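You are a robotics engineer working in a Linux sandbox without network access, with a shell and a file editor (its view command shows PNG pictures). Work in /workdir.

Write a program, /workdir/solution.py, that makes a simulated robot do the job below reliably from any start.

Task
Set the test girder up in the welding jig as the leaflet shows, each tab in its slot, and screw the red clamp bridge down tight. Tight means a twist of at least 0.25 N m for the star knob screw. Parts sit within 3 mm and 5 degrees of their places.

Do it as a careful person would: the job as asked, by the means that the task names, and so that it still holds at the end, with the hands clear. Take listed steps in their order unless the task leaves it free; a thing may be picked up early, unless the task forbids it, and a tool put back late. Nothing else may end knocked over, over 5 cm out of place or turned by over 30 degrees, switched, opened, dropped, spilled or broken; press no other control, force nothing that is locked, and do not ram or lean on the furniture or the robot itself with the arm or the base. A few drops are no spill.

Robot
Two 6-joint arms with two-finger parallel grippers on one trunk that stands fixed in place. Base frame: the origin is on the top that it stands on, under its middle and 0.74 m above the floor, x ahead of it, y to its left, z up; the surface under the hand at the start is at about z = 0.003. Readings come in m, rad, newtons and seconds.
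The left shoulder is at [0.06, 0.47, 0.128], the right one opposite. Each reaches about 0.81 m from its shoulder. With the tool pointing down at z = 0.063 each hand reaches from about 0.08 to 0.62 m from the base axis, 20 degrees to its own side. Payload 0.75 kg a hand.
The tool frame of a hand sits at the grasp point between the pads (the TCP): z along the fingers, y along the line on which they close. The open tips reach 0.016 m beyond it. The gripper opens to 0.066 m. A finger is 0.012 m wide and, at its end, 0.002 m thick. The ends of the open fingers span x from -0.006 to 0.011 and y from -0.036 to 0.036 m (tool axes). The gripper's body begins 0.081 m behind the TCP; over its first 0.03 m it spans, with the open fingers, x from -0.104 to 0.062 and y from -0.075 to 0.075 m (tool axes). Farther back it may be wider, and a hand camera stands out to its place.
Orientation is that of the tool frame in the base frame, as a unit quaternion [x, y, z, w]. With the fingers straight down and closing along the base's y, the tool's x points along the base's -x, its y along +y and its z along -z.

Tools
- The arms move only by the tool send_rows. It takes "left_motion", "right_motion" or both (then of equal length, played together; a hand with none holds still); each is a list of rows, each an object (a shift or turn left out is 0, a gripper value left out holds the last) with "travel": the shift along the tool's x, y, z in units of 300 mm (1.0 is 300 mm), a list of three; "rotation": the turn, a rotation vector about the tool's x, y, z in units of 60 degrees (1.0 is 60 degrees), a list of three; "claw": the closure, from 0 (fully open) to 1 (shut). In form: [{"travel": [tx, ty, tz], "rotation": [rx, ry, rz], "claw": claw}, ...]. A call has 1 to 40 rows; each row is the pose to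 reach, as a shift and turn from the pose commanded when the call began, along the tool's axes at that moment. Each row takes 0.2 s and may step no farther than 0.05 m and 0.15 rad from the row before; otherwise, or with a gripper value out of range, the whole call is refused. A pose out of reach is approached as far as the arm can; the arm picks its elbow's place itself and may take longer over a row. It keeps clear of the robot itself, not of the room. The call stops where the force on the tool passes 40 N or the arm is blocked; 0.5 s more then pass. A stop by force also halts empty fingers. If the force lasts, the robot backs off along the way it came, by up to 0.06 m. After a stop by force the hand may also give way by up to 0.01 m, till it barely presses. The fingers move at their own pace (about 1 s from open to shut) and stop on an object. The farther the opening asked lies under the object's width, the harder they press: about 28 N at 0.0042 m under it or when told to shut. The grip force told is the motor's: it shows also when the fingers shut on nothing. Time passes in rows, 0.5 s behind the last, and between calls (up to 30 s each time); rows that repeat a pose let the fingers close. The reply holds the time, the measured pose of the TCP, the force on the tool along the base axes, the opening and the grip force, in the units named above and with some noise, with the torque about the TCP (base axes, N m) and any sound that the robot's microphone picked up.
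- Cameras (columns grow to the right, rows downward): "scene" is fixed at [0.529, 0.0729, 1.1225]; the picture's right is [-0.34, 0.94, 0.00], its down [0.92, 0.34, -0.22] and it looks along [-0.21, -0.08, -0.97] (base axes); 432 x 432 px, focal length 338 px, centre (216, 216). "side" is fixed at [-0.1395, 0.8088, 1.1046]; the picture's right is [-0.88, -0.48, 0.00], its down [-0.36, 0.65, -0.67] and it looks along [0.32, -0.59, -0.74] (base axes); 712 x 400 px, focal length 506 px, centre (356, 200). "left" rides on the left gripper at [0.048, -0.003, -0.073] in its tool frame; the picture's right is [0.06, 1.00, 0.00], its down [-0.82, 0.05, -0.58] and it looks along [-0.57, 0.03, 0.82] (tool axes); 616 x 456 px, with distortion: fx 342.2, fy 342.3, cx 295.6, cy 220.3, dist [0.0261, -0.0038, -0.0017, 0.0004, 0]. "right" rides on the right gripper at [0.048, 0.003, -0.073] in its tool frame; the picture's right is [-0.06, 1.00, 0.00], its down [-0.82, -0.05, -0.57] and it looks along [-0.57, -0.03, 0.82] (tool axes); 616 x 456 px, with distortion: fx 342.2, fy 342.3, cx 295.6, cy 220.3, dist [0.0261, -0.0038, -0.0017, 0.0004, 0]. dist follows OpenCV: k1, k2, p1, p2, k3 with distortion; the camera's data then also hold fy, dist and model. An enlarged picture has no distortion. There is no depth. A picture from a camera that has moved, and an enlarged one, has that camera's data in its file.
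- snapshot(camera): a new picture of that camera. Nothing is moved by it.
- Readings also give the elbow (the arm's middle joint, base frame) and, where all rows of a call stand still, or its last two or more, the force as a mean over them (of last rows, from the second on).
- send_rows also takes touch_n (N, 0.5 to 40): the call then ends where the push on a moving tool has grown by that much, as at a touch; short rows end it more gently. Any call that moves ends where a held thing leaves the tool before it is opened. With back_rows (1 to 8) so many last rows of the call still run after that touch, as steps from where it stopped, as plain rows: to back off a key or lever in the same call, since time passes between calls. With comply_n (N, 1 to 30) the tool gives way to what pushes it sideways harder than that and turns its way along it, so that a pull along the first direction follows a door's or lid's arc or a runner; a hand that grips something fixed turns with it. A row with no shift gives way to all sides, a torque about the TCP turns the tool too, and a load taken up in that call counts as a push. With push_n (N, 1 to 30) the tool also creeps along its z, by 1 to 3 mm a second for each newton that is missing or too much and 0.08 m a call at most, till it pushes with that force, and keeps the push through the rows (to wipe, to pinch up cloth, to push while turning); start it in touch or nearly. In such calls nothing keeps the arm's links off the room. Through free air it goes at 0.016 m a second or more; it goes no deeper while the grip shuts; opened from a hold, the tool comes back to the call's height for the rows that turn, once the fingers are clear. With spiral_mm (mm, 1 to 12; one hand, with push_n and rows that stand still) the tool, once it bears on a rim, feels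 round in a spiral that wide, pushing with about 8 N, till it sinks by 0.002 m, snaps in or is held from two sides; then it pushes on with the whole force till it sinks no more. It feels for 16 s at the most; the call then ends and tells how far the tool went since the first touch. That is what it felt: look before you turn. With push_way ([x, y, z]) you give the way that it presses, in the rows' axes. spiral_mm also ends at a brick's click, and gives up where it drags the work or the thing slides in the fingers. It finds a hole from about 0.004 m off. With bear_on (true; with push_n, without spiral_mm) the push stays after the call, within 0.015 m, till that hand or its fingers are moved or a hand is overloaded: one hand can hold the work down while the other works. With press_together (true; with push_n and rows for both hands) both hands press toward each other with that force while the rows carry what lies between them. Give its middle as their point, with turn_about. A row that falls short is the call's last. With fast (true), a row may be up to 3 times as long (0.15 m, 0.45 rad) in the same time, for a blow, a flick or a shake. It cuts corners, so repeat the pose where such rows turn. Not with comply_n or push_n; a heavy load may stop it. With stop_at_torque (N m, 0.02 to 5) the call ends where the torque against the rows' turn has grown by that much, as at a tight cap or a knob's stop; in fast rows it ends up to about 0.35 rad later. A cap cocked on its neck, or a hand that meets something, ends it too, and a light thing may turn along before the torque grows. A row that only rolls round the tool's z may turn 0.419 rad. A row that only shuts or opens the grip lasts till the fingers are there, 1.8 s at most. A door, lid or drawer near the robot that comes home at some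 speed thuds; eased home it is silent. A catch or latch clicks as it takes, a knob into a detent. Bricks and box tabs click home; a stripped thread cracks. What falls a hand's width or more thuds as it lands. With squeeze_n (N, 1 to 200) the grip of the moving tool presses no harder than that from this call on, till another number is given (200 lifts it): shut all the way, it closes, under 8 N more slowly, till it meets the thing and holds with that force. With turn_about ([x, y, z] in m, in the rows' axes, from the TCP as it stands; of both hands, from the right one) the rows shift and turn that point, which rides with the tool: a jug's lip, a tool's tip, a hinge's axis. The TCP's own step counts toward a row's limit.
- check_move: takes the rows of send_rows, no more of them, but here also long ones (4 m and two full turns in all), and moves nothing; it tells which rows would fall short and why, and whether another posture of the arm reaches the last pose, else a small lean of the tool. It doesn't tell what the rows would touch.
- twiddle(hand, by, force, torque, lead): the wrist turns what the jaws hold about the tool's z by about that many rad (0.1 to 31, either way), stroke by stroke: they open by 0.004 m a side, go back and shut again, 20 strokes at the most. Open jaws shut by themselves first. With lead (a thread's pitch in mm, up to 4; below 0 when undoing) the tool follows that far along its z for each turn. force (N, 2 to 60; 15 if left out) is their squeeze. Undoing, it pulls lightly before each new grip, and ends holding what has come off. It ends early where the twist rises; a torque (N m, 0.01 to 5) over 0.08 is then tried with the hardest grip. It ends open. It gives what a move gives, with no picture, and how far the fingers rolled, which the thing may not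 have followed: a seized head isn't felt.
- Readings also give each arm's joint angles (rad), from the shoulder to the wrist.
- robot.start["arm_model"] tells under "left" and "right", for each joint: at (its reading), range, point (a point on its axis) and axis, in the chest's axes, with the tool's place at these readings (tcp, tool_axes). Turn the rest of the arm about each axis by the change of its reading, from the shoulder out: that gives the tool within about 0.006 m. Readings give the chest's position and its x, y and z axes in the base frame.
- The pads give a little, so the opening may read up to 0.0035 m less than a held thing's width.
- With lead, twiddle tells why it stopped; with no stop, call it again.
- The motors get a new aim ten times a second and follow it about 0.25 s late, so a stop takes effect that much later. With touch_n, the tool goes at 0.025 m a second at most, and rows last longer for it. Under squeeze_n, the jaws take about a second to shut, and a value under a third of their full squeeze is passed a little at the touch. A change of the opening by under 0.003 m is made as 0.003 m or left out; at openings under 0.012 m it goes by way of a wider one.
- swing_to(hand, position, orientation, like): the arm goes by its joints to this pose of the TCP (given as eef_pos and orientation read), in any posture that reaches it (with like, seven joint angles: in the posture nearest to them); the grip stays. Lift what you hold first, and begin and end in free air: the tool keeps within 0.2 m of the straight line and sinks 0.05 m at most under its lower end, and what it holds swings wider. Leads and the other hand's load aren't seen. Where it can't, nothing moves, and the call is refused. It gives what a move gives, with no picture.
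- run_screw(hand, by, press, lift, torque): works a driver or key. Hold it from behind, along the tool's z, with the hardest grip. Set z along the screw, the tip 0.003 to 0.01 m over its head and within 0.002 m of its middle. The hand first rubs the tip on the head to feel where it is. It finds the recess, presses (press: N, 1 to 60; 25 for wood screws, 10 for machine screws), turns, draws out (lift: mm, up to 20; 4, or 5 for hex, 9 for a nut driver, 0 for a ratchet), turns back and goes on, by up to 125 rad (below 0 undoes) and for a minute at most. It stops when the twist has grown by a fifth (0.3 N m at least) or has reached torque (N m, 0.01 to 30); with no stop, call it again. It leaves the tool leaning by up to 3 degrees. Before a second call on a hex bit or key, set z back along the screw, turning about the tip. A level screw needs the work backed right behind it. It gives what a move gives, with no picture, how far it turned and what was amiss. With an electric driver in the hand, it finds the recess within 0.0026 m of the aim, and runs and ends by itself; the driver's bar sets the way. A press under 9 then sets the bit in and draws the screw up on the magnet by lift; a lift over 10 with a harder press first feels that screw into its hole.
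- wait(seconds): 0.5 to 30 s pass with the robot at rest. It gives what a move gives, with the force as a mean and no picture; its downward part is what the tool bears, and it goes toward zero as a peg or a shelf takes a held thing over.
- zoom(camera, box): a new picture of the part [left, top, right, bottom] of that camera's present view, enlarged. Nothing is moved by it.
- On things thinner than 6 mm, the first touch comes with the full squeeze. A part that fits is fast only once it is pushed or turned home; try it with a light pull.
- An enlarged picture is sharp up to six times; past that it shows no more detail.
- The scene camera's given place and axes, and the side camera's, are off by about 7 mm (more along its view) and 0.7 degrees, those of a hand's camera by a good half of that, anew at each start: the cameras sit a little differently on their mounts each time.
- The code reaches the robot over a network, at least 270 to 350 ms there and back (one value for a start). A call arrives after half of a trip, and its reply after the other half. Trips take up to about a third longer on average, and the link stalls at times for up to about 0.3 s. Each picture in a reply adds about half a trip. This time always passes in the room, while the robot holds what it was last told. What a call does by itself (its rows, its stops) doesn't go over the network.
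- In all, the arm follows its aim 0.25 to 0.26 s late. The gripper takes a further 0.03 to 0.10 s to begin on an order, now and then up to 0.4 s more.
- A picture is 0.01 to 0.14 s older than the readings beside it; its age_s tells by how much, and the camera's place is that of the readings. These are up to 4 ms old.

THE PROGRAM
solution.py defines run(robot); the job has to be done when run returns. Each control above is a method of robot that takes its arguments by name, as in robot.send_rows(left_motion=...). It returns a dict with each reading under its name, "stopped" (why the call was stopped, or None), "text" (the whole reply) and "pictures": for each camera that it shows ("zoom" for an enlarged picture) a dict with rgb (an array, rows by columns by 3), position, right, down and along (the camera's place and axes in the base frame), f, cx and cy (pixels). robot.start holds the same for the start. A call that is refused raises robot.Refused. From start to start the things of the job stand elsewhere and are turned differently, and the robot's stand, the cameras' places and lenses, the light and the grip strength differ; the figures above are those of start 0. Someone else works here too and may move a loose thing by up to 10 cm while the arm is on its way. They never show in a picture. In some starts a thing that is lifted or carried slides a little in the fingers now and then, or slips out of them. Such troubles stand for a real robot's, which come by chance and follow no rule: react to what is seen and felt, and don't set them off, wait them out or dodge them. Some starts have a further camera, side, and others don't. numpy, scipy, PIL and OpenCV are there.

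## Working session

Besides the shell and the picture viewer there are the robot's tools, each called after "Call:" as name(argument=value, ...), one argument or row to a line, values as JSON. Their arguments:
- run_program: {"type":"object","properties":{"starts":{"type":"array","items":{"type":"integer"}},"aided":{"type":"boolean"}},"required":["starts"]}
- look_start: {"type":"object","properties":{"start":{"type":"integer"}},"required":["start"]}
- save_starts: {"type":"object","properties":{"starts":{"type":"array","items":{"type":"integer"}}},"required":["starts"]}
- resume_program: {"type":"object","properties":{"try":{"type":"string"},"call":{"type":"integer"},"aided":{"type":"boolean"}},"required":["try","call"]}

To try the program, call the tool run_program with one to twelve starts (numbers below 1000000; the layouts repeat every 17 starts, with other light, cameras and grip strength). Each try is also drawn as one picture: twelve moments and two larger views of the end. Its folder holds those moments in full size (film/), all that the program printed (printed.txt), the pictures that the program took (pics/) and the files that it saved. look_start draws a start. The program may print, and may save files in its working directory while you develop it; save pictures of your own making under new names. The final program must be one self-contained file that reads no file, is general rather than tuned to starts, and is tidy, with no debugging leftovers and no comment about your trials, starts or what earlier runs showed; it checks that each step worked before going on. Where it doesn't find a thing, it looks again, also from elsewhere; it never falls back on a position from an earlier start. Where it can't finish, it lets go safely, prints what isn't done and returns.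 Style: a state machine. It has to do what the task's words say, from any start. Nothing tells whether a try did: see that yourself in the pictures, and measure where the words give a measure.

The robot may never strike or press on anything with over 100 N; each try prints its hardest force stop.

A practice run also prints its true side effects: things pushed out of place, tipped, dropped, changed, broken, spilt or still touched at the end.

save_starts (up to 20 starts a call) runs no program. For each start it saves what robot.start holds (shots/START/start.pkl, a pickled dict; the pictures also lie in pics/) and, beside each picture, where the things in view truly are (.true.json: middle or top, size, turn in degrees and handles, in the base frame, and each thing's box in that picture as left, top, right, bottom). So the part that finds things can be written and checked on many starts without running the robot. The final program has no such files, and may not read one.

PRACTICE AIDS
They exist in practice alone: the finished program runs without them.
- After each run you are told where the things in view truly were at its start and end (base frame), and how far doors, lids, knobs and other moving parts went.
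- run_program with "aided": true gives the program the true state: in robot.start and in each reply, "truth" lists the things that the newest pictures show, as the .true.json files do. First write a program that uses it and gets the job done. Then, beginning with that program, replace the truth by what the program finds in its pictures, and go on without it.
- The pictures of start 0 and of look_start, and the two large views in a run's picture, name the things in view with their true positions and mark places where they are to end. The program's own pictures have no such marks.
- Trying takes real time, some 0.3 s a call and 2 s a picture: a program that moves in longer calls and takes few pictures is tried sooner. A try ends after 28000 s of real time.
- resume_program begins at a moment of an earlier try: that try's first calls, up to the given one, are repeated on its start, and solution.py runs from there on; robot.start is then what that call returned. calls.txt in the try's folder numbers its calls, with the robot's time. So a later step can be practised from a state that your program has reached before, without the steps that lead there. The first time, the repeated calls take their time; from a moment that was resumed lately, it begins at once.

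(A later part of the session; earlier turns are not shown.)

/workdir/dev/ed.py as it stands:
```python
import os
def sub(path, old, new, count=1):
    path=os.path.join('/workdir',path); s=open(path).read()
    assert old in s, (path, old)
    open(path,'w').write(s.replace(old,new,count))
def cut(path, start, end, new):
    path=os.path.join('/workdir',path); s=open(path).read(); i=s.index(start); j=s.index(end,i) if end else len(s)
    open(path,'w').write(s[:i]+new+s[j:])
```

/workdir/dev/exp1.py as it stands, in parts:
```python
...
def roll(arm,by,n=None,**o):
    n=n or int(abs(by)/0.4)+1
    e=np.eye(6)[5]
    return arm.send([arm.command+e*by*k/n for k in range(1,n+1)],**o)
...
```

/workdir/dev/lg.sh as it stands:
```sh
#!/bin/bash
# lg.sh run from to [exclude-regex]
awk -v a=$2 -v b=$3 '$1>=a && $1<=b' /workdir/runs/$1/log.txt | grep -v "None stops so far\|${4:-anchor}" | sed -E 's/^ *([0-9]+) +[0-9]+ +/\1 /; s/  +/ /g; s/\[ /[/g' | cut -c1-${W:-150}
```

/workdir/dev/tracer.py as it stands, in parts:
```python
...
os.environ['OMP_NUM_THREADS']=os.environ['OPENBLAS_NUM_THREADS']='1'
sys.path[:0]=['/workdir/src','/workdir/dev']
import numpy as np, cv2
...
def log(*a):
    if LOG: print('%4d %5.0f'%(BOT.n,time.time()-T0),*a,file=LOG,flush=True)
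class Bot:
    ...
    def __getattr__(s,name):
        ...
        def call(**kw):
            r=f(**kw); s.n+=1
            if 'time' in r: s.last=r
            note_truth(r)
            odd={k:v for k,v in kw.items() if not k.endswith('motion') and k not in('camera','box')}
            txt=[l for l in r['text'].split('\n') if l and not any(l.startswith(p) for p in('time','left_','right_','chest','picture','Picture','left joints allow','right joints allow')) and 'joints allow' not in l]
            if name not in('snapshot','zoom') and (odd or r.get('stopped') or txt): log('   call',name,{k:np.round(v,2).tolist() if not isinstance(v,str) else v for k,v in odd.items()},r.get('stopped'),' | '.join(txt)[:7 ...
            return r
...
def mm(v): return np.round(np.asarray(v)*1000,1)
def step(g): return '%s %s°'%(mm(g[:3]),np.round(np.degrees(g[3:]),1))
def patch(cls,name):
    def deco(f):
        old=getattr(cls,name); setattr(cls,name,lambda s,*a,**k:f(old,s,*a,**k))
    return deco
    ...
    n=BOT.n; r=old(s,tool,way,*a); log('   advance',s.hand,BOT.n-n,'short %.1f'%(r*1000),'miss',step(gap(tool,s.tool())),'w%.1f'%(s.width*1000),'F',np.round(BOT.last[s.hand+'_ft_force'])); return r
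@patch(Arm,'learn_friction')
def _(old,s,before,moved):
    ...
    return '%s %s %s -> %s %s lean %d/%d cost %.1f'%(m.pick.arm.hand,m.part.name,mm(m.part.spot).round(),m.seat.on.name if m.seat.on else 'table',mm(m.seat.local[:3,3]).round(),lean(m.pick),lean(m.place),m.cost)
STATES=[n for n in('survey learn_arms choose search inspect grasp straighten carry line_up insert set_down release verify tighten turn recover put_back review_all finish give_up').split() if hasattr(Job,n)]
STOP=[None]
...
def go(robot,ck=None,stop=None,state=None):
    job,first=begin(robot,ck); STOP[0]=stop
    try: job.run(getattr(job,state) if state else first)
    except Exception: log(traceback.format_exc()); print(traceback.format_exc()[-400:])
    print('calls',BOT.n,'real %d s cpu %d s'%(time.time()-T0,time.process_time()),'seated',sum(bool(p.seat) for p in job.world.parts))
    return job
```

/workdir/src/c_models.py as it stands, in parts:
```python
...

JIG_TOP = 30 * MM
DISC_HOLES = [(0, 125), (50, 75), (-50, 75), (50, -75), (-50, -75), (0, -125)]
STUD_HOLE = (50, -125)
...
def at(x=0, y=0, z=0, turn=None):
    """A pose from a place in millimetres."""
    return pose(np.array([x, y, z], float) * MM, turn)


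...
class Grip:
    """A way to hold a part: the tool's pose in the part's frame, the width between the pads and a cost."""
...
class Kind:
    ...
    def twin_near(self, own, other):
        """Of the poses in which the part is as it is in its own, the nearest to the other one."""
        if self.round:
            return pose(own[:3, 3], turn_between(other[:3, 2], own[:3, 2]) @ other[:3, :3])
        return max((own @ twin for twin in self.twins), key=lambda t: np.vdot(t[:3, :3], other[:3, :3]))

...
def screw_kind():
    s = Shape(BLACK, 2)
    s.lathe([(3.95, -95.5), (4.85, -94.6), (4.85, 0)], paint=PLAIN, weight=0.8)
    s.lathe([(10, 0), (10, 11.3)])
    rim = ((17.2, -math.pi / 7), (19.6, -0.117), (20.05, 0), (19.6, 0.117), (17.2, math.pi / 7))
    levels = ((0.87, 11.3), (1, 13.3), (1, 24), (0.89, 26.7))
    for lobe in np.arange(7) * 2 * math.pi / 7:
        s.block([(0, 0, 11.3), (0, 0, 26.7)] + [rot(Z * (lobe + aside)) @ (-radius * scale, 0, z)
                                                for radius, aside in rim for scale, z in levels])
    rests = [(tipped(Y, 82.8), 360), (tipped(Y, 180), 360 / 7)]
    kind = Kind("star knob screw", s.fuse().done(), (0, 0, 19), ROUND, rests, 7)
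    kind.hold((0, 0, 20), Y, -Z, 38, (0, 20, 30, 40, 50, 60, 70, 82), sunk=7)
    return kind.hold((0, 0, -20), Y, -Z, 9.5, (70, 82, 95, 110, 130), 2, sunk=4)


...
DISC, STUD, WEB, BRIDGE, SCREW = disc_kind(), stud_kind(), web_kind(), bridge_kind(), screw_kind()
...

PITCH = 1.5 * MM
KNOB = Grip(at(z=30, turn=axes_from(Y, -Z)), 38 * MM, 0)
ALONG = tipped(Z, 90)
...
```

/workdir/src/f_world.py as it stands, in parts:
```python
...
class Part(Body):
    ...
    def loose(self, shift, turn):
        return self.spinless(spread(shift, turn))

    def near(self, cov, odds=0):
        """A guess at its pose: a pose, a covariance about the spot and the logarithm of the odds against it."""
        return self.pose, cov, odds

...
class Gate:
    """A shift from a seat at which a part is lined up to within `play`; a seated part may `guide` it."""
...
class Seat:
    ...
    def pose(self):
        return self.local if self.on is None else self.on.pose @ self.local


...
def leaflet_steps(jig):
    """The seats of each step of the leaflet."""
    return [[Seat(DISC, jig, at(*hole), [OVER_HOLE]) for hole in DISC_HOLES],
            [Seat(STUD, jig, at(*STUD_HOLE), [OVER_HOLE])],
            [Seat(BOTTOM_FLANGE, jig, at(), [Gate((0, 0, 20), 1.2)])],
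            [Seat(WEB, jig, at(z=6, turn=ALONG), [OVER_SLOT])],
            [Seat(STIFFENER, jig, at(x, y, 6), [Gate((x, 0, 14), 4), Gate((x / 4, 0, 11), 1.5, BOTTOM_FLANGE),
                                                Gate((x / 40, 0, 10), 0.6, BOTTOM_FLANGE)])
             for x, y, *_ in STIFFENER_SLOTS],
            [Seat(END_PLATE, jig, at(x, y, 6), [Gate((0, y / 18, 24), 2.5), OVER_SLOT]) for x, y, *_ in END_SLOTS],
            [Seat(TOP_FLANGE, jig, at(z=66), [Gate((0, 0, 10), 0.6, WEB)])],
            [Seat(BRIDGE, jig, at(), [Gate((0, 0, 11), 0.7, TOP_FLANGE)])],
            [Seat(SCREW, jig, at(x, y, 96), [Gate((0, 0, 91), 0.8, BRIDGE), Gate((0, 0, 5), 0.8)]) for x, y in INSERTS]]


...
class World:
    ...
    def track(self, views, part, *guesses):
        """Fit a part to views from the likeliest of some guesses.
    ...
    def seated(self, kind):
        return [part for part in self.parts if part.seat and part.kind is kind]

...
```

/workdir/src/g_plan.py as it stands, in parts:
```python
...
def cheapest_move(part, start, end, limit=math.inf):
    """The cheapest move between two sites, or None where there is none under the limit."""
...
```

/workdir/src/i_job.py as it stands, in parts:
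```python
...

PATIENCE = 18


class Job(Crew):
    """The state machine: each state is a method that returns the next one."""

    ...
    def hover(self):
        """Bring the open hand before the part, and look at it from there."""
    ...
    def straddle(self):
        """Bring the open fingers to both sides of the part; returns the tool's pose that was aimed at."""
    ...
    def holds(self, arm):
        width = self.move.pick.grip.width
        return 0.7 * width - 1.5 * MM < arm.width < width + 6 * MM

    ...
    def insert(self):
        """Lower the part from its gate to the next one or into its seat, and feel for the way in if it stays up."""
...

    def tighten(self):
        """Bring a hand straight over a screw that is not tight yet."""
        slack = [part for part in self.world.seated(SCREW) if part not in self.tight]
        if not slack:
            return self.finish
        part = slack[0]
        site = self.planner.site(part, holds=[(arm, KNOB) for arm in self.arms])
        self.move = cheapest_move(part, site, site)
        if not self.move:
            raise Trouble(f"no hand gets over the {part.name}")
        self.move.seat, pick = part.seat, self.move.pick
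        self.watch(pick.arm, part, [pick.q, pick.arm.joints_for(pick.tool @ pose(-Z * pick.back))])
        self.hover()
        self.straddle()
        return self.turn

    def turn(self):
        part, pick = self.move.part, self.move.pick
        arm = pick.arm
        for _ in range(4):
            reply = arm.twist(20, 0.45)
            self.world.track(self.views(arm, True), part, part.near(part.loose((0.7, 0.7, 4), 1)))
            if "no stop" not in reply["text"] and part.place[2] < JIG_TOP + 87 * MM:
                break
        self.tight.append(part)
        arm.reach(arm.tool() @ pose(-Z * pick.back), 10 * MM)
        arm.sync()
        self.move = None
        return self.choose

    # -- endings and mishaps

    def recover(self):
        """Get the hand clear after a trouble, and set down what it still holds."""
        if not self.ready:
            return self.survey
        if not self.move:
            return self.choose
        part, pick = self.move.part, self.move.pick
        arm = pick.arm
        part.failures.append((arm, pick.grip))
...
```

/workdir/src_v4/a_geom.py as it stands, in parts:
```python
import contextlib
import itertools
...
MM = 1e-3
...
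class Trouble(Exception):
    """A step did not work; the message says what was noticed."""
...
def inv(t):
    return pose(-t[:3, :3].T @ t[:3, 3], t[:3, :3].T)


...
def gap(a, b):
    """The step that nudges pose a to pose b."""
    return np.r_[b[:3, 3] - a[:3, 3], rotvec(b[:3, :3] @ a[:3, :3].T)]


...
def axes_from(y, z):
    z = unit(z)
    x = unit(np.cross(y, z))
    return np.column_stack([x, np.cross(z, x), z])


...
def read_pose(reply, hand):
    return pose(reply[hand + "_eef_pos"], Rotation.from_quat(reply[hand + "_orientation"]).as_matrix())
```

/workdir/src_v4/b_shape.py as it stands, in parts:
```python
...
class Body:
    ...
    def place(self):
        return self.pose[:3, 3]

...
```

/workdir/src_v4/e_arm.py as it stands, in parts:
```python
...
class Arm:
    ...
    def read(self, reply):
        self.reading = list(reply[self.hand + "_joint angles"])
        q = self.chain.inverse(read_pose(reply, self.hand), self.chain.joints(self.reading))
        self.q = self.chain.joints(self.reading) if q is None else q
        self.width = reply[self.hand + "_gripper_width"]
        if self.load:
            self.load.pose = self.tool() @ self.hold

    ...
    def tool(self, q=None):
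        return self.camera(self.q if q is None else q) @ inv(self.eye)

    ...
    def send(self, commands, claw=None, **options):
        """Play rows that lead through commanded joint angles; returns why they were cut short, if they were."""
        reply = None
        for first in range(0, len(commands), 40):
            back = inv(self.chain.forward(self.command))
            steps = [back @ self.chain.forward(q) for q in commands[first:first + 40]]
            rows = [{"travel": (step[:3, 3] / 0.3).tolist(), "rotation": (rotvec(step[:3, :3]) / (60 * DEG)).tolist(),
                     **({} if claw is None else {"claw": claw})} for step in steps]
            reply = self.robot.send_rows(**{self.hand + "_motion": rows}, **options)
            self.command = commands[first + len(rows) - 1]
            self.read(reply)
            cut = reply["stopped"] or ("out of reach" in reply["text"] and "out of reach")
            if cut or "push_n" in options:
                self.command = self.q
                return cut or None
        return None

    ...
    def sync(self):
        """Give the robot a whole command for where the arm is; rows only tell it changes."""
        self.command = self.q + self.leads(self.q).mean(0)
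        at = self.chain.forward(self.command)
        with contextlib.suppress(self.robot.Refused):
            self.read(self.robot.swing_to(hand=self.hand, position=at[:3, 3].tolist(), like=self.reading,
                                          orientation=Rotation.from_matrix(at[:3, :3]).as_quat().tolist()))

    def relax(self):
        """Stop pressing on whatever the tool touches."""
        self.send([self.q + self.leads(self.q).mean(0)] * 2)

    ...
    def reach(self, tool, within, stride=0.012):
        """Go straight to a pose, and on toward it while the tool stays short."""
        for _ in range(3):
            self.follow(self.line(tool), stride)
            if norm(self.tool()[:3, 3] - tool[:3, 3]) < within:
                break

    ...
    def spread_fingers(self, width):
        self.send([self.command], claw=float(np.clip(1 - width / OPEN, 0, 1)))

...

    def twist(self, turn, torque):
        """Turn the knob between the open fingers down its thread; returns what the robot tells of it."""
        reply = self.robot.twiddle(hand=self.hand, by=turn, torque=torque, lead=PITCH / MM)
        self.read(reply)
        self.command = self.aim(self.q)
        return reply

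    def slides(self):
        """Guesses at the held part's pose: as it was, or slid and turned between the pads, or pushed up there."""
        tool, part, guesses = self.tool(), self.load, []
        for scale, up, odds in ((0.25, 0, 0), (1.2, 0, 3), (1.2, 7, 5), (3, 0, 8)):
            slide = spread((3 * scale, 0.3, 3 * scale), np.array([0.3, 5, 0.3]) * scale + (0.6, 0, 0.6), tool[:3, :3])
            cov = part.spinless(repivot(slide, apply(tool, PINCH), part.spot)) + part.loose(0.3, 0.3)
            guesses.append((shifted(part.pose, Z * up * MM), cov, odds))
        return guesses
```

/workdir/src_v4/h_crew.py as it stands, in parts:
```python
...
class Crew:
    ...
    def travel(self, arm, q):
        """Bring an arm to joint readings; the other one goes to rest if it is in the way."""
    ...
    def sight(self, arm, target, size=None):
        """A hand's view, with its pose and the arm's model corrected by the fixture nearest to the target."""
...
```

View /tmp/s.png

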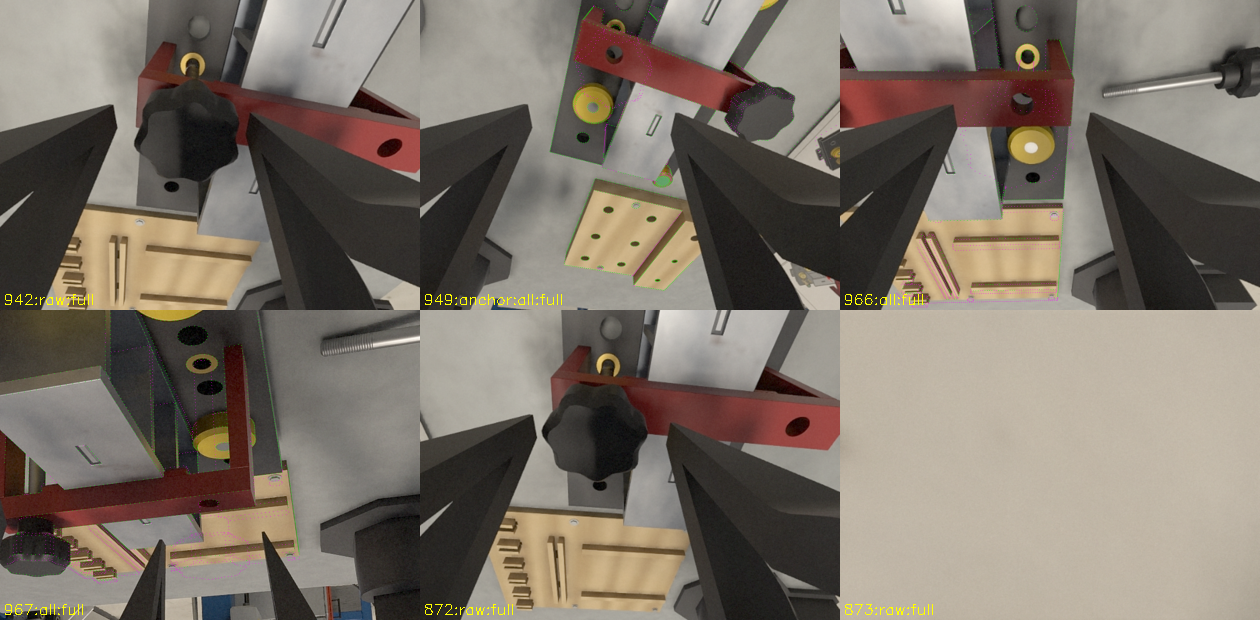

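```bash
cd /workdir; cat > /tmp/e2.py <<'E'
import sys; sys.path.insert(0,'/workdir/dev')
from ed import *
C='src/c_models.py'; F='src/f_world.py'; A='src/e_arm.py'; I='src/i_job.py'
sub(C,'''PITCH = 1.5 * MM
KNOB = Grip(at(z=30, turn=axes_from(Y, -Z)), 38 * MM, 0)''','''KNOB = Grip(at(z=28, turn=axes_from(Y, -Z)), 38 * MM, 0)''')
sub(F,'''at(x, y, 96), [Gate((0, 0, 91), 0.8, BRIDGE), Gate((0, 0, 5), 0.8)])''','''at(x, y, 94), [Gate((0, 0, 93), 0.8, BRIDGE), Gate((0, 0, 7), 0.8)])''')
sub(A,'''        self.width = reply[self.hand + "_gripper_width"]
''','''        self.width = reply[self.hand + "_gripper_width"]
        self.twist = -read_pose(reply, self.hand)[:3, 2] @ reply[self.hand + "_torque"]
''')
sub(A,'''                self.command = self.q
                return cut or None''','''                self.sync()
                return cut or None''')
cut(A,'    def twist(self, turn, torque):','    def slides(self)','''    def roll(self, to, pace=0.4, **options):
        """Turn the last joint alone to an angle; returns why that was cut short, if it was."""
        start = self.command
        count = int(abs(to - start[5]) / pace) + 1
        commands = [np.r_[start[:5], angle] for angle in np.linspace(start[5], to, count + 1)[1:]] + [np.r_[start[:5], to]]
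        batch = min(40, int(3 / pace))
        for first in range(0, count + 1, batch):
            cut = self.send(commands[first:first + batch], **options)
            if cut:
                return cut
        return None

''')
cut(I,'    def tighten(self):','    # -- endings and mishaps','''    def tighten(self):
        """Bring a hand straight over a screw that is not tight yet."""
        slack = [part for part in self.world.seated(SCREW) if part not in self.tight]
        if not slack:
            return self.finish
        part = slack[0]
        site = self.planner.site(part, holds=[(arm, KNOB) for arm in self.arms])
        self.move, self.tries = cheapest_move(part, site, site), 0
        if not self.move:
            raise Trouble(f"no hand gets over the {part.name}")
        other = self.other(self.move.pick.arm)
        self.travel(other, other.rest)
        self.hover()
        self.thread_left()
        self.straddle()
        return self.turn

    def thread_left(self):
        """Measure how far the screw under the hand still has to go down."""
        part, arm = self.move.part, self.move.pick.arm
        guesses = [part.near(part.loose((0.4, 0.4, 2), 0.4)), part.near(part.loose((1, 1, 6), 1.5), 5)]
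        if not self.world.track([self.sight(arm, part.spot)], part, *guesses):
            part.seat = None
            raise Trouble(f"the {part.name} is not in its hole")
        return part.place[2] - JIG_TOP - BRIDGE_TOP

    def turn(self):
        """One stroke of the wrist: back with the fingers open, and on with the knob between them."""
        part, arm = self.move.part, self.move.pick.arm
        arm.spread_fingers(58 * MM)
        arm.roll(-STROKE / 2)
        before, left = part.place[2], self.thread_left()
        self.tries = 0 if part.place[2] < before - 0.6 * MM else self.tries + 1
        if self.tries > 4:
            part.seat = None if left > 7 * MM else part.seat
            raise Trouble(f"the {part.name} does not go down")
        arm.reach(part.twin_near(arm.tool() @ inv(KNOB.tool)) @ KNOB.tool, 2.5 * MM)
        arm.spread_fingers(0)
        if not self.holds(arm):
            raise Trouble(f"the fingers did not close on the {part.name}")
        resisted = arm.roll(STROKE / 2, 0.4 if left > 2.5 * MM else 0.12, stop_at_torque=0.15)
        return self.pull_tight if resisted or arm.twist > 0.2 else self.turn

    def pull_tight(self):
        """Turn on by small steps until the twist is well past what is asked, or the fingers slip."""
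        part, pick = self.move.part, self.move.pick
        arm, most = pick.arm, 0.0
        for _ in range(20):
            if most > TWIST_AIMED or arm.twist < most - 0.15 or arm.command[5] > arm.limits[5, 1] - 0.1:
                break
            arm.roll(arm.command[5] + 0.04)
            most = max(most, arm.twist)
        arm.relax()
        arm.spread_fingers(58 * MM)
        if most < TWIST_NEEDED:
            return self.turn
        if self.thread_left() > 1.5 * MM:
            raise Trouble(f"the {part.name} jams above the bridge")
        self.tight.append(part)
        arm.reach(arm.tool() @ pose(-Z * pick.back), 10 * MM)
        self.move = None
        return self.choose

''')
sub(I,'''PATIENCE = 18
''','''PATIENCE = 18
STROKE = 6 * 2 * math.pi / 7
# The wrist's own friction counts in its reading, so both lie above the 0.25 N m that the screws need.
TWIST_NEEDED, TWIST_AIMED = 0.35, 0.45
''')
sub(C,'JIG_TOP = 30 * MM\n','JIG_TOP, BRIDGE_TOP = 30 * MM, 85 * MM\n')
T='dev/tracer.py'
sub(T,"tighten turn recover","tighten turn pull_tight recover")
sub(T,"@patch(Arm,'learn_friction')","""@patch(Arm,'roll')
def _(old,s,to,*a,**k):
    t=s.tool(); r=old(s,to,*a,**k); log('   roll',s.hand,'to %.2f q %.3f twist %.2f'%(to,s.q[5],s.twist),mm(gap(t,s.tool())[:3]),'w%.1f'%(s.width*1000),'CUT' if r else ''); return r
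@patch(Arm,'sync')
def _(old,s):
    t=s.tool(); n=BOT.n; old(s); log('   sync',s.hand,'OK' if BOT.n>n else 'REFUSED',step(gap(t,s.tool())))
@patch(Arm,'learn_friction')""")
sub(T,"if name not in('snapshot','zoom') and (odd or r.get('stopped') or txt):","odd.pop('stop_at_torque',0)\n            if name not in('snapshot','zoom','swing_to') and (odd or r.get('stopped') or txt):")
E
python /tmp/e2.py
cat > dev/exp2.py <<'E'
import tracer; from tracer import *
old=Job.finish
def finish(s):
    for k,part in enumerate(list(s.tight)):
        s.tight.remove(part); s.tighten(); s.tight.append(part)
        arm=s.move.pick.arm; arm.spread_fingers(0)
        for j in range(16):
            arm.roll(arm.command[5]+(0.04 if k else -0.04))
        arm.relax(); arm.spread_fingers(0.058); s.thread_left(); arm.reach(arm.tool()@pose(-Z*0.05),0.01)
    return None
Job.finish=finish
E
cat > solution.py <<'E'
import sys; sys.path.insert(0,'/workdir/dev'); import tracer, exp2
def run(robot): tracer.go(robot, ck='/workdir/runs/017_start58/ck/0742_choose.pkl', stop=lambda job,name: job.setbacks>4)
E
cd src; python -c "from i_job import *"
```

```text
(no output)
```

Call:
resume_program(
  try="017_start58",
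  call=742,
  aided=true,
)

```text
start 58: the program ran to its end; ended at 2303 s after 356 calls; force stops 0; side effects: none; picture: runs/021_start58/film.png
truly, at the start (base frame, m): dark bottom flange middle [0.226, 0.385, 0.023], turned -90.0 degrees; bright top flange middle [0.316, 0.385, 0.023], turned -90.0 degrees; long web plate middle [0.385, 0.385, 0.04], turned -90.0 degrees; narrow stiffener middle [0.452, 0.497, 0.037], turned -90.0 degrees; narrow stiffener middle [0.452, 0.452, 0.037], turned -90.0 degrees; narrow stiffener middle [0.452, 0.407, 0.037], turned -90.0 degrees; narrow stiffener middle [0.452, 0.362, 0.037], turned -90.0 degrees; girder end plate middle [0.452, 0.317, 0.037], turned -90.0 degrees; girder end plate middle [0.452, 0.272, 0.037], turned -90.0 degrees; yellow stop disc middle [0.092, -0.21, 0.017], turned 105.0 degrees; yellow stop disc middle [0.628, -0.272, 0.017], turned 99.0 degrees; yellow stop disc middle [0.39, -0.083, 0.017], turned -135.0 degrees; yellow stop disc middle [0.558, -0.293, 0.017], turned 29.0 degrees; yellow stop disc middle [0.419, -0.007, 0.017], turned 177.0 degrees; yellow stop disc middle [0.224, -0.467, 0.017], turned -23.0 degrees; brass earth stud middle [0.452, -0.199, 0.058], turned -90.0 degrees
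truly, at the end (base frame, m): dark bottom flange middle [0.278, 0.049, 0.033], turned -90.0 degrees; bright top flange middle [0.278, 0.049, 0.099], turned -90.0 degrees; long web plate middle [0.278, 0.049, 0.066], turned -90.0 degrees; narrow stiffener middle [0.293, 0.077, 0.063], turned -90.0 degrees; narrow stiffener middle [0.293, 0.021, 0.063], turned -90.0 degrees; narrow stiffener middle [0.262, 0.077, 0.063], turned 90.0 degrees; girder end plate middle [0.277, -0.047, 0.063], turned -90.0 degrees; girder end plate middle [0.278, 0.145, 0.063], turned -90.0 degrees; yellow stop disc middle [0.278, 0.175, 0.027], turned 31.0 degrees; yellow stop disc middle [0.228, 0.125, 0.027], turned -157.0 degrees; yellow stop disc middle [0.328, -0.025, 0.027], turned -106.0 degrees; yellow stop disc middle [0.278, -0.075, 0.027], turned 73.0 degrees; yellow stop disc middle [0.328, 0.125, 0.027], turned 176.0 degrees; yellow stop disc middle [0.228, -0.025, 0.027], turned -23.0 degrees; brass earth stud middle [0.328, -0.075, 0.042], turned -62.0 degrees; red clamp bridge middle [0.278, 0.049, 0.073], turned 90.0 degrees
calls 1098 real 1085 s cpu 45 s seated 19
```

```bash
cd /workdir; W=130 dev/lg.sh 021_start58 0 9999 "anchor\|claw\|follow\|bridge\|== turn\|to -2.69" | awk '/tighten/{f=1} f || /GAUGE|VERIFY|TROUBLE|advance/' | sed 's/star knob screw//' | head -140
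```

```text
755 advance right 4 short 0.9 miss [0. 2. 0.2] [0.1 0. -0.2]° w55.5 F [2. 1. 4.]
763 GAUGE toes [3.6 -2.3 105.2] turn [0. 0.1 -0.1] hold [0.5 0.5 0.5] [-0.3 0.3 -0. ]°
767 GAUGE toes [-0.9 -1.3 93.1] turn [-0.5 -0.2 0.1] hold [0. -0.7 -0.8] [0.2 -0.2 0. ]°
770 GAUGE toes [-0.1 0.5 93.3] turn [0. -0.2 0.2] hold [-0.1 -0.3 -0.1] [-0.1 -0. 0.1]°
779 advance right 9 short 32.2 miss [0.4 -0.3 32.2] [0.5 -0.4 -0.1]° w38.9 F [8. 8. 1.]
781 GAUGE toes [1.1 0.7 51.6] turn [0.5 -0.4 -0.1] hold [0.3 0.1 -0. ] [0.1 -0. -0. ]°
786 GAUGE toes [-0. -1.4 7.8] turn [-0.5 -0.3 0.1] hold [-0.6 0.2 0.6] [-0.1 -0.3 0.2]°
789 GAUGE toes [-0.8 -0.8 8.5] turn [-0.5 0.2 -0.1] hold [0. -0.5 0.1] [0.3 -0.2 0.2]°
794 GAUGE toes [0.8 1. 7.6] turn [0.4 -0.4 0.2] hold [-0.1 0.6 -0.1] [-0.6 0.3 -0.1]°
796 advance right 2 short -0.6 miss [0.3 0.6 -0.6] [0.2 -0. -0.3]° w38.9 F [0. -1. 7.]
798 GAUGE toes [-0.1 -0. 0. ] turn [-0.3 0.1 -0.3] hold [0.4 -0.3 -0.6] [0.3 -0.3 0.3]°
803 VERIFY  seated [0.2 0.6 0. ] [0. 0. 0.]°
815 advance right 3 short -0.6 miss [0.3 0.5 -0.4] [0.1 -0.1 -0.3]° w45.9 F [1. -1. 7.]
822 GAUGE toes [-3.4 -3.1 106.3] turn [-0.6 -0.5 -0.2] hold [-0.4 -0.6 -0.1] [-0.1 -0.6 -0.2]°
826 GAUGE toes [0.1 -0.8 91.6] turn [0.2 -0. 0.3] hold [-0.1 0. -0.4] [0. 0.2 -0. ]°
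838 advance right 12 short -2.9 miss [1.1 -0.3 -2.9] [0.2 -0.1 -0.3]° w38.5 F [2. 1. 4.]
840 GAUGE toes [0.7 0.8 16. ] turn [0.8 -0.1 -0.2] hold [-0.1 -0. 0.2] [0.1 0.4 -0.1]°
845 GAUGE toes [0.7 -0.2 6.2] turn [-0.2 -0.1 0.1] hold [0.1 0.2 0.3] [0.1 -0.1 -0.1]°
847 advance right 2 short -0.2 miss [-0.4 0.7 -0.2] [0.5 -0. -0.2]° w38.5 F [-0. -0. 8.]
849 GAUGE toes [-0.2 0.5 0.1] turn [-0. -0.1 -0.2] hold [0. -0.3 -0.3] [0.6 -0.5 -0.2]°
854 VERIFY  seated [-0.2 0.7 0. ] [0. 0. 0.]°
854 == tighten 
859 track l  True g0 m35/32 s0.68 a39 st0.7 [-0. -0.3 -0.7] [-0.1 0.1 16.3]° at [318.2 59.1 142.3] ERR [-0.6 0.1 -0
864 advance left 4 short 1.3 miss [-0.8 0.2 1.3] [-0.2 0.1 -0.1]° w55.9 F [9. -15. 4.]
868 track l  True g0 m50/46 s0.71 a54 st0.7 [0.1 -0.2 0.4] [-0.2 0. -0.4]° at [318.4 59. 142.6] ERR [-0.5 -0.2 0.2]
875 roll left to 2.69 q 2.681 twist 0.12 [1.3 0. -1.2] w38.9 
880 track l  True g0 m51/46 s0.70 a55 st1.0 [0. -0. -1.4] [-0.1 0. 4.6]° at [318.4 59. 141.3] ERR [-0.5 -0.4 -0.1] 
885 roll left to 2.69 q 2.687 twist 0.09 [0.3 0.1 -0.6] w38.5 
890 track l  True g0 m47/43 s0.69 a52 st0.7 [-0. -0.1 -1.2] [-0.1 -0. 1.1]° at [318.4 59. 140. ] ERR [-0.5 -0.6 -0.
895 roll left to 2.69 q 2.685 twist 0.10 [-0.2 -0.3 -1.1] w38.9 
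900 track l  True g0 m43/38 s0.65 a51 st0.7 [-0. -0. -1.2] [-0.1 0. 2.5]° at [318.4 59. 138.8] ERR [-0.5 -0.7 -0.6]
905 roll left to 2.69 q 2.680 twist 0.12 [0.8 0.4 -0.6] w38.9 
910 track l  True g0 m51/47 s0.72 a54 st0.8 [0. -0. -1.4] [-0.1 0. 1.6]° at [318.4 59. 137.4] ERR [-0.4 -0.8 0. ] t
915 roll left to 2.69 q 2.688 twist 0.04 [-1.1 -0.9 -1.3] w38.5 
920 track l  True g0 m44/40 s0.65 a52 st0.6 [-0. -0. -1.1] [-0. 0. 0.8]° at [318.3 59. 136.3] ERR [-0.5 -0.8 -0.1] 
924 roll left to 2.69 q 2.686 twist 0.07 [0.2 -0.6 -0.5] w38.9 
929 track l  True g0 m48/43 s0.70 a52 st0.8 [-0. 0. -1.4] [-0.1 -0. 1.2]° at [318.3 59. 134.8] ERR [-0.5 -0.9 -0.5]
933 roll left to 2.69 q 2.685 twist 0.02 [-0.4 -0.6 -1.6] w38.9 
938 track l  True g0 m41/36 s0.63 a51 st0.6 [0. -0.1 -1.1] [0. 0. 0.8]° at [318.3 59. 133.7] ERR [-0.5 -0.9 -0.7] t
941 call send_rows {} stopped in row 6 (left hand): the torque grew by the amount asked; the commanded pose is now the measured on
942 sync left OK [0. -0. 0.2] [0.2 -0.1 0.5]°
942 roll left to 2.69 q -2.189 twist 0.13 [-0.5 0.1 -0.2] w38.5 CUT
942 == pull_tight 
943 roll left to -2.14 q -2.169 twist 0.51 [-0. 0. -0.1] w38.5 
946 track l  True g0 m42/37 s0.66 a50 st1.4 [-0.1 0.1 0.5] [0.3 0.7 25.5]° at [318.4 59. 134.2] ERR [-0.6 -1. 0.8] 
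947 == choose 
947 == tighten 
951 track l  True g0 m45/41 s0.74 a46 st1.1 [0.3 0.1 -0. ] [0. -0.1 24. ]° at [218.1 60.3 143. ] 
956 advance left 4 short 0.2 miss [0.1 0.5 0.2] [0. 0.2 0.1]° w55.5 F [-0. 0. 3.]
960 track l  True g0 m48/44 s0.69 a54 st0.7 [0.1 -0.2 0.1] [-0.2 0.1 -0. ]° at [218.2 60.2 143.1] 
965 roll left to 2.69 q 2.682 twist 0.10 [-0.5 -0.7 -1.4] w38.5 
970 track l  True g0 m47/42 s0.67 a53 st0.8 [-0.1 -0.1 -1.4] [-0.2 0.1 1.1]° at [218.1 60.2 141.8] 
975 roll left to 2.69 q 2.685 twist 0.05 [0.1 -0.4 -1.2] w38.9 
980 track l  True g0 m47/43 s0.69 a53 st0.7 [-0. -0.1 -1.2] [-0.1 0.1 1.3]° at [218.2 60.1 140.6] 
985 roll left to 2.69 q 2.687 twist 0.01 [0.4 -0.1 -1.2] w38.9 
990 track l  True g0 m46/42 s0.67 a53 st0.7 [-0. 0. -1.4] [-0. -0. 1.]° at [218.2 60.1 139.2] 
995 roll left to 2.69 q 2.685 twist 0.10 [-0.4 -0.1 -1.1] w38.5 
1000 track l  True g0 m45/41 s0.67 a52 st0.6 [-0. -0. -1.1] [-0.1 -0. 0.9]° at [218.1 60.1 138.1] 
1005 roll left to 2.69 q 2.679 twist 0.05 [0.3 -0.4 -1.1] w38.9 
1010 track l  True g0 m47/42 s0.67 a54 st0.7 [-0. -0. -1.4] [0. 0.1 0.4]° at [218.1 60.1 136.7] 
1015 roll left to 2.69 q 2.688 twist 0.09 [-0.4 -0.4 -0.7] w38.9 
1020 track l  True g0 m41/36 s0.65 a50 st0.6 [-0. 0. -1.2] [-0. -0. 1.5]° at [218.1 60.1 135.5] 
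1024 roll left to 2.69 q 2.681 twist 0.08 [-0.2 -0.4 -1. ] w38.5 
1029 track l  True g0 m41/37 s0.64 a51 st0.7 [0. -0. -1.3] [-0. -0. 1.]° at [218.1 60.1 134.1] 
1032 call send_rows {} stopped in row 4 (left hand): the torque grew by the amount asked; the commanded pose is now the measured o
1033 sync left OK [-0. 0. -0.] [-0.1 0.1 0.3]°
1033 roll left to 2.69 q -2.324 twist 0.04 [0.2 0.2 -0.3] w38.9 CUT
1033 == pull_tight 
1034 roll left to -2.28 q -2.308 twist 0.38 [0. -0.1 0.1] w38.9 
1035 roll left to -2.24 q -2.275 twist 0.42 [0. 0.1 -0.1] w38.9 
1036 roll left to -2.20 q -2.238 twist 0.56 [0. 0. -0.] w38.9 
1039 track l  True g0 m34/29 s0.60 a46 st1.3 [-0.1 0.2 -0. ] [0.1 0.5 27. ]° at [218.1 60.3 134.1] 
1040 == choose 
1040 == tighten 
1040 == tighten 
1044 track l  True g0 m27/23 s0.60 a36 st0.7 [0. 0.1 -0.8] [0.1 -0.2 0. ]° at [318.3 59.1 133.4] ERR [-0.4 -0.8 -0.
1047 advance left 2 short -0.3 miss [-1.4 -0. -0.3] [0.3 0.1 -0.2]° w57.7 F [3. -4. 5.]
1049 roll left to 0.04 q 0.062 twist -0.30 [-0.1 0. -0. ] w38.5 
1050 roll left to -0.00 q 0.012 twist -0.20 [0. 0. 0.] w38.5 
1051 roll left to -0.04 q -0.027 twist -0.18 [0. 0. 0.] w38.5 
1052 roll left to -0.08 q -0.080 twist -0.12 [-0.1 -0.1 0. ] w38.5 
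1053 roll left to -0.12 q -0.120 twist -0.11 [-0.1 0. 0. ] w38.5 
1054 roll left to -0.16 q -0.163 twist -0.04 [0. -0.1 0. ] w38.5 
1055 roll left to -0.20 q -0.198 twist -0.13 [0. 0. 0.] w38.5 
1056 roll left to -0.24 q -0.238 twist -0.08 [-0.1 -0.1 0. ] w38.5 
1057 roll left to -0.28 q -0.279 twist -0.08 [-0.1 0.1 0. ] w38.5 
1058 roll left to -0.32 q -0.321 twist -0.07 [0. -0.1 -0. ] w38.5 
1059 roll left to -0.36 q -0.354 twist -0.09 [-0. 0. 0.1] w38.5 
1060 roll left to -0.40 q -0.395 twist -0.08 [-0.5 -0.2 0.1] w38.5 
1061 roll left to -0.44 q -0.437 twist -0.09 [-0. 0. -0.] w38.5 
1062 roll left to -0.48 q -0.475 twist -0.11 [-0.1 -0.1 0. ] w38.5 
1063 roll left to -0.52 q -0.517 twist -0.06 [0. 0. -0.] w38.5 
1064 roll left to -0.56 q -0.559 twist -0.09 [-0.1 0. -0. ] w38.5 
1067 track l  True g0 m50/47 s0.74 a53 st1.5 [-0. 0.2 0.3] [0.5 -0. -15.3]° at [318.3 59.2 133.7] ERR [-0.6 -0.1 -0
1068 == tighten 
1072 track l  True g0 m35/31 s0.66 a40 st0.5 [0.2 0. -0.3] [0.1 -0.2 0.3]° at [218.2 60.2 133.9] 
1077 advance left 4 short 0.9 miss [-1.3 -0.7 1. ] [-0. 0. -0.1]° w55.5 F [1. -2. 5.]
1079 roll left to 0.10 q 0.067 twist 0.53 [-0. -0. -0.] w38.5 
1080 roll left to 0.14 q 0.095 twist 0.64 [0.1 -0. -0. ] w38.5 
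1081 roll left to 0.18 q 0.131 twist 0.75 [-0. 0.1 -0. ] w38.5 
1082 roll left to 0.22 q 0.165 twist 0.87 [-0. -0.1 -0. ] w38.5 
1083 roll left to 0.26 q 0.204 twist 0.89 [0.1 0.1 -0. ] w38.5 
1084 roll left to 0.30 q 0.239 twist 0.84 [-0.2 0.2 0. ] w38.9 
1085 roll left to 0.34 q 0.289 twist 0.80 [0.1 -0.4 -0. ] w38.9 
1086 roll left to 0.38 q 0.327 twist 0.80 [-0. 0.3 -0.1] w38.9 
1087 roll left to 0.42 q 0.376 twist 0.69 [-0. -0.3 -0.1] w38.9 
1088 roll left to 0.46 q 0.413 twist 0.71 [0.1 0.4 0. ] w38.9 
1089 roll left to 0.50 q 0.466 twist 0.54 [0.1 0.1 -0.1] w38.5 
1090 roll left to 0.54 q 0.500 twist 0.62 [-0. -0. -0.1] w38.5 
1091 roll left to 0.58 q 0.539 twist 0.71 [0. 0. -0.] w38.5 
1092 roll left to 0.62 q 0.569 twist 0.81 [0. 0.3 -0.2] w38.5 
1093 roll left to 0.66 q 0.600 twist 0.90 [-0. -0.1 -0. ] w38.5 
1094 roll left to 0.70 q 0.635 twist 0.91 [-0. -0.3 -0. ] w38.5 
1097 track l  True g0 m55/51 s0.73 a57 st1.4 [-0.3 0.3 0.1] [0.3 -0. -11.6]° at [217.9 60.5 134. ] 
```

```bash
cd /workdir; python - <<'E'
import sys; sys.path.insert(0,'/workdir/dev')
from ed import *
sub('src/i_job.py','TWIST_NEEDED, TWIST_AIMED = 0.35, 0.45','TWIST_NEEDED, TWIST_AIMED = 0.42, 0.58')
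sub('src/a_geom.py','import contextlib','''"""Sets the test girder up in the welding jig, in the leaflet's order, and screws the clamp bridge down.

Things are found and measured by fitting edge models to pictures. The jig serves as the reference from which each
arm learns where its camera and fingers truly are. The state machine is the class Job, at the end of this file.
"""
import contextlib''')
E
cat > dev/build.py <<'E'
import glob,re,sys
out=[]
for f in sorted(glob.glob('/workdir/src/[a-i]_*.py')):
    lines=[l for l in open(f).read().split('\n') if not l.rstrip().endswith('# dev')]
    out.append('\n'.join(lines).strip('\n'))
text='\n\n\n'.join(out)+'\n'
path=sys.argv[1] if len(sys.argv)>1 else '/workdir/solution.py'
open(path,'w').write(text); compile(text,path,'exec')
print(path,text.count('\n'),'lines; long:',sum(len(l)>124 for l in text.split('\n')))
E
python dev/build.py /tmp/sol.py; dev/sol.sh - "job.setbacks>8"
```

```text
/tmp/sol.py 2728 lines; long: 1
```

Call:
run_program(
  starts=[68,69,70,71],
  aided=true,
)

```text
start 68: the program ran to its end; ended at 607 s after 266 calls; force stops 0; side effects: none; picture: runs/022_start68/film.png
truly, at the start (base frame, m): dark bottom flange middle [0.226, 0.335, 0.023], turned -90.0 degrees; bright top flange middle [0.316, 0.335, 0.023], turned -90.0 degrees; long web plate middle [0.385, 0.335, 0.04], turned -90.0 degrees; narrow stiffener middle [0.452, 0.447, 0.037], turned -90.0 degrees; narrow stiffener middle [0.452, 0.402, 0.037], turned -90.0 degrees; narrow stiffener middle [0.452, 0.357, 0.037], turned -90.0 degrees; narrow stiffener middle [0.452, 0.312, 0.037], turned -90.0 degrees; girder end plate middle [0.452, 0.267, 0.037], turned -90.0 degrees; girder end plate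 middle [0.452, 0.222, 0.037], turned -90.0 degrees; yellow stop disc middle [0.084, -0.136, 0.017], turned 58.0 degrees; yellow stop disc middle [0.586, -0.384, 0.017], turned -176.0 degrees; yellow stop disc middle [0.214, -0.43, 0.017], turned -158.0 degrees; yellow stop disc middle [0.302, -0.494, 0.017], turned 121.0 degrees; yellow stop disc middle [0.456, -0.096, 0.017], turned 162.0 degrees; yellow stop disc middle [0.58, -0.317, 0.017], turned 161.0 degrees; brass earth stud middle [0.452, -0.249, 0.058], turned -90.0 degrees
truly, at the end (base frame, m): dark bottom flange middle [0.226, 0.335, 0.023], turned -90.0 degrees; bright top flange middle [0.316, 0.335, 0.023], turned -90.0 degrees; long web plate middle [0.385, 0.335, 0.04], turned -90.0 degrees; narrow stiffener middle [0.452, 0.447, 0.037], turned -90.0 degrees; narrow stiffener middle [0.452, 0.402, 0.037], turned -90.0 degrees; narrow stiffener middle [0.452, 0.357, 0.037], turned -90.0 degrees; narrow stiffener middle [0.452, 0.312, 0.037], turned -90.0 degrees; girder end plate middle [0.452, 0.267, 0.037], turned -90.0 degrees; girder end plate middle [0.452, 0.222, 0.037], turned -90.0 degrees; yellow stop disc middle [0.228, 0.075, 0.027], turned 42.0 degrees; yellow stop disc middle [0.328, 0.075, 0.027], turned -117.0 degrees; yellow stop disc middle [0.228, -0.075, 0.027], turned -158.0 degrees; yellow stop disc middle [0.328, -0.075, 0.027], turned -179.0 degrees; yellow stop disc middle [0.278, -0.125, 0.027], turned 177.0 degrees; yellow stop disc middle [0.58, -0.317, 0.017], turned 161.0 degrees; brass earth stud middle [0.452, -0.249, 0.058], turned -90.0 degrees
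calls 266 real 1278 s cpu 133 s seated 5

start 69: the program ran to its end; ended at 975 s after 351 calls; force stops 6, the hardest at 46 N; side effects: none; picture: runs/022_start69/film.png
truly, at the start (base frame, m): dark bottom flange middle [0.226, 0.485, 0.023], turned -90.0 degrees; bright top flange middle [0.316, 0.485, 0.023], turned -90.0 degrees; long web plate middle [0.385, 0.485, 0.04], turned -90.0 degrees; narrow stiffener middle [0.452, 0.597, 0.037], turned -90.0 degrees; narrow stiffener middle [0.452, 0.552, 0.037], turned -90.0 degrees; narrow stiffener middle [0.452, 0.507, 0.037], turned -90.0 degrees; narrow stiffener middle [0.452, 0.462, 0.037], turned -90.0 degrees; girder end plate middle [0.452, 0.417, 0.037], turned -90.0 degrees; girder end plate middle [0.452, 0.372, 0.037], turned -90.0 degrees; yellow stop disc middle [0.137, 0.057, 0.017], turned -103.0 degrees; yellow stop disc middle [0.102, -0.268, 0.017], turned 12.0 degrees; yellow stop disc middle [0.202, -0.346, 0.017], turned 136.0 degrees; yellow stop disc middle [0.408, 0.256, 0.017], turned -24.0 degrees; yellow stop disc middle [0.113, -0.178, 0.017], turned 92.0 degrees; yellow stop disc middle [0.171, -0.272, 0.017], turned 100.0 degrees; brass earth stud middle [0.452, -0.099, 0.058], turned -90.0 degrees
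truly, at the end (base frame, m): dark bottom flange middle [0.226, 0.485, 0.023], turned -90.0 degrees; bright top flange middle [0.316, 0.485, 0.023], turned -90.0 degrees; long web plate middle [0.385, 0.485, 0.04], turned -90.0 degrees; narrow stiffener middle [0.452, 0.597, 0.037], turned -90.0 degrees; narrow stiffener middle [0.452, 0.552, 0.037], turned -90.0 degrees; narrow stiffener middle [0.452, 0.507, 0.037], turned -90.0 degrees; narrow stiffener middle [0.452, 0.462, 0.037], turned -90.0 degrees; girder end plate middle [0.452, 0.417, 0.037], turned -90.0 degrees; girder end plate middle [0.452, 0.372, 0.037], turned -90.0 degrees; yellow stop disc middle [0.137, 0.057, 0.017], turned -103.0 degrees; yellow stop disc middle [0.102, -0.268, 0.017], turned 12.0 degrees; yellow stop disc middle [0.301, -0.099, 0.023], turned 156.0 degrees; yellow stop disc middle [0.278, 0.275, 0.027], turned -35.0 degrees; yellow stop disc middle [0.113, -0.178, 0.017], turned 92.0 degrees; yellow stop disc middle [0.171, -0.272, 0.017], turned 100.0 degrees; brass earth stud middle [0.452, -0.099, 0.058], turned -90.0 degrees
Trouble: the stop disc does not go into its seat
Trouble: the right arm stopped: stopped in row 16 (right hand): the force on the tool passed its limit at 40 N (the readings are from after the stop); the commanded pose is now the measured one
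Trouble: the right arm stopped: stopped in row 3 (right hand): the force on the tool passed its limit at 43 N (the readings are from after the stop); the commanded pose is now the measured one
Trouble: the right arm stopped: stopped in row 3 (right hand): the force on the tool passed its limit at 46 N (the readings are from after the stop); the commanded pose is now the measured one
Trouble: the right arm stopped: stopped in row 3 (right hand): the force on the tool passed its limit at 46 N (the readings are from after the stop); the commanded pose is now the measured one
Trouble: the right arm stopped: stopped in row 3 (right hand): the force on the tool passed its limit at 46 N (the readings are from after the stop); the commanded pose is now the measured one
Trouble: the right arm stopped: stopped in row 3 (right hand): the force on the tool passed its limit at 44 N (the readings are from after the stop); the commanded pose is now the measured one
calls 351 real 1988 s cpu 192 s seated 1

start 70: the program ran to its end; ended at 2256 s after 1037 calls; force stops 0; side effects: none; picture: runs/022_start70/film.png
truly, at the start (base frame, m): dark bottom flange middle [0.226, 0.385, 0.023], turned -90.0 degrees; bright top flange middle [0.318, 0.384, 0.023], turned -93.0 degrees; long web plate middle [0.385, 0.385, 0.04], turned -90.0 degrees; narrow stiffener middle [0.452, 0.497, 0.037], turned -90.0 degrees; narrow stiffener middle [0.452, 0.452, 0.037], turned -90.0 degrees; narrow stiffener middle [0.452, 0.407, 0.037], turned -90.0 degrees; narrow stiffener middle [0.452, 0.362, 0.037], turned -90.0 degrees; girder end plate middle [0.452, 0.317, 0.037], turned -90.0 degrees; girder end plate middle [0.452, 0.272, 0.037], turned -90.0 degrees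; yellow stop disc middle [0.434, 0.054, 0.017], turned 115.0 degrees; yellow stop disc middle [0.057, -0.154, 0.017], turned -110.0 degrees; yellow stop disc middle [0.538, -0.239, 0.017], turned -77.0 degrees; yellow stop disc middle [0.095, -0.043, 0.017], turned -69.0 degrees; yellow stop disc middle [0.451, -0.038, 0.017], turned -2.0 degrees; yellow stop disc middle [0.316, -0.439, 0.017], turned -130.0 degrees; brass earth stud middle [0.452, -0.199, 0.058], turned -90.0 degrees
truly, at the end (base frame, m): dark bottom flange middle [0.278, 0.049, 0.033], turned -90.0 degrees; bright top flange middle [0.278, 0.049, 0.099], turned -90.0 degrees; long web plate middle [0.278, 0.049, 0.066], turned -90.0 degrees; narrow stiffener middle [0.293, 0.021, 0.063], turned -89.0 degrees; narrow stiffener middle [0.293, 0.077, 0.063], turned 90.0 degrees; narrow stiffener middle [0.262, 0.021, 0.063], turned 90.0 degrees; narrow stiffener middle [0.262, 0.077, 0.063], turned -90.0 degrees; girder end plate middle [0.277, -0.047, 0.063], turned -90.0 degrees; girder end plate middle [0.278, 0.145, 0.063], turned -90.0 degrees; yellow stop disc middle [0.328, 0.125, 0.027], turned 115.0 degrees; yellow stop disc middle [0.278, 0.175, 0.027], turned 145.0 degrees; yellow stop disc middle [0.228, -0.025, 0.027], turned -63.0 degrees; yellow stop disc middle [0.228, 0.125, 0.027], turned -85.0 degrees; yellow stop disc middle [0.278, -0.075, 0.027], turned 41.0 degrees; yellow stop disc middle [0.328, -0.025, 0.027], turned -85.0 degrees; brass earth stud middle [0.328, -0.075, 0.042], turned -61.0 degrees
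The girder is set up and clamped.
calls 1037 real 3992 s cpu 243 s seated 19

start 71: the program ran to its end; ended at 2238 s after 1067 calls; force stops 0; side effects: none; picture: runs/022_start71/film.png
truly, at the start (base frame, m): dark bottom flange middle [0.226, 0.385, 0.023], turned -90.0 degrees; bright top flange middle [0.316, 0.385, 0.023], turned -90.0 degrees; long web plate middle [0.385, 0.385, 0.04], turned -90.0 degrees; narrow stiffener middle [0.452, 0.497, 0.037], turned -90.0 degrees; narrow stiffener middle [0.452, 0.452, 0.037], turned -90.0 degrees; narrow stiffener middle [0.452, 0.407, 0.037], turned -90.0 degrees; narrow stiffener middle [0.452, 0.362, 0.037], turned -90.0 degrees; girder end plate middle [0.452, 0.317, 0.037], turned -90.0 degrees; girder end plate middle [0.452, 0.272, 0.037], turned -90.0 degrees; yellow stop disc middle [0.035, -0.136, 0.017], turned -95.0 degrees; yellow stop disc middle [0.44, -0.055, 0.017], turned -67.0 degrees; yellow stop disc middle [0.352, -0.138, 0.017], turned -109.0 degrees; yellow stop disc middle [0.417, 0.135, 0.017], turned 49.0 degrees; yellow stop disc middle [0.17, -0.075, 0.017], turned 42.0 degrees; yellow stop disc middle [0.471, -0.437, 0.017], turned 117.0 degrees; brass earth stud middle [0.452, -0.199, 0.058], turned -90.0 degrees
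truly, at the end (base frame, m): dark bottom flange middle [0.278, 0.049, 0.033], turned -90.0 degrees; bright top flange middle [0.278, 0.05, 0.099], turned -90.0 degrees; long web plate middle [0.278, 0.05, 0.066], turned -90.0 degrees; narrow stiffener middle [0.294, 0.077, 0.063], turned -90.0 degrees; narrow stiffener middle [0.293, 0.021, 0.063], turned -90.0 degrees; narrow stiffener middle [0.262, 0.021, 0.063], turned 90.0 degrees; narrow stiffener middle [0.262, 0.077, 0.063], turned 90.0 degrees; girder end plate middle [0.278, -0.047, 0.063], turned -90.0 degrees; girder end plate middle [0.278, 0.145, 0.063], turned -90.0 degrees; yellow stop disc middle [0.228, 0.125, 0.027], turned 27.0 degrees; yellow stop disc middle [0.228, -0.025, 0.027], turned 10.0 degrees; yellow stop disc middle [0.278, -0.075, 0.027], turned -123.0 degrees; yellow stop disc middle [0.328, 0.125, 0.027], turned 40.0 degrees; yellow stop disc middle [0.278, 0.175, 0.027], turned 147.0 degrees; yellow stop disc middle [0.328, -0.025, 0.027], turned 169.0 degrees; brass earth stud middle [0.328, -0.075, 0.042], turned -74.0 degrees
Trouble: the right arm stopped: stopped in row 5 (right hand): the held thing left the tool; the commanded pose is now the measured one
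Trouble: the stop disc does not go into its seat
The girder is set up and clamped.
calls 1067 real 3895 s cpu 180 s seated 19
```

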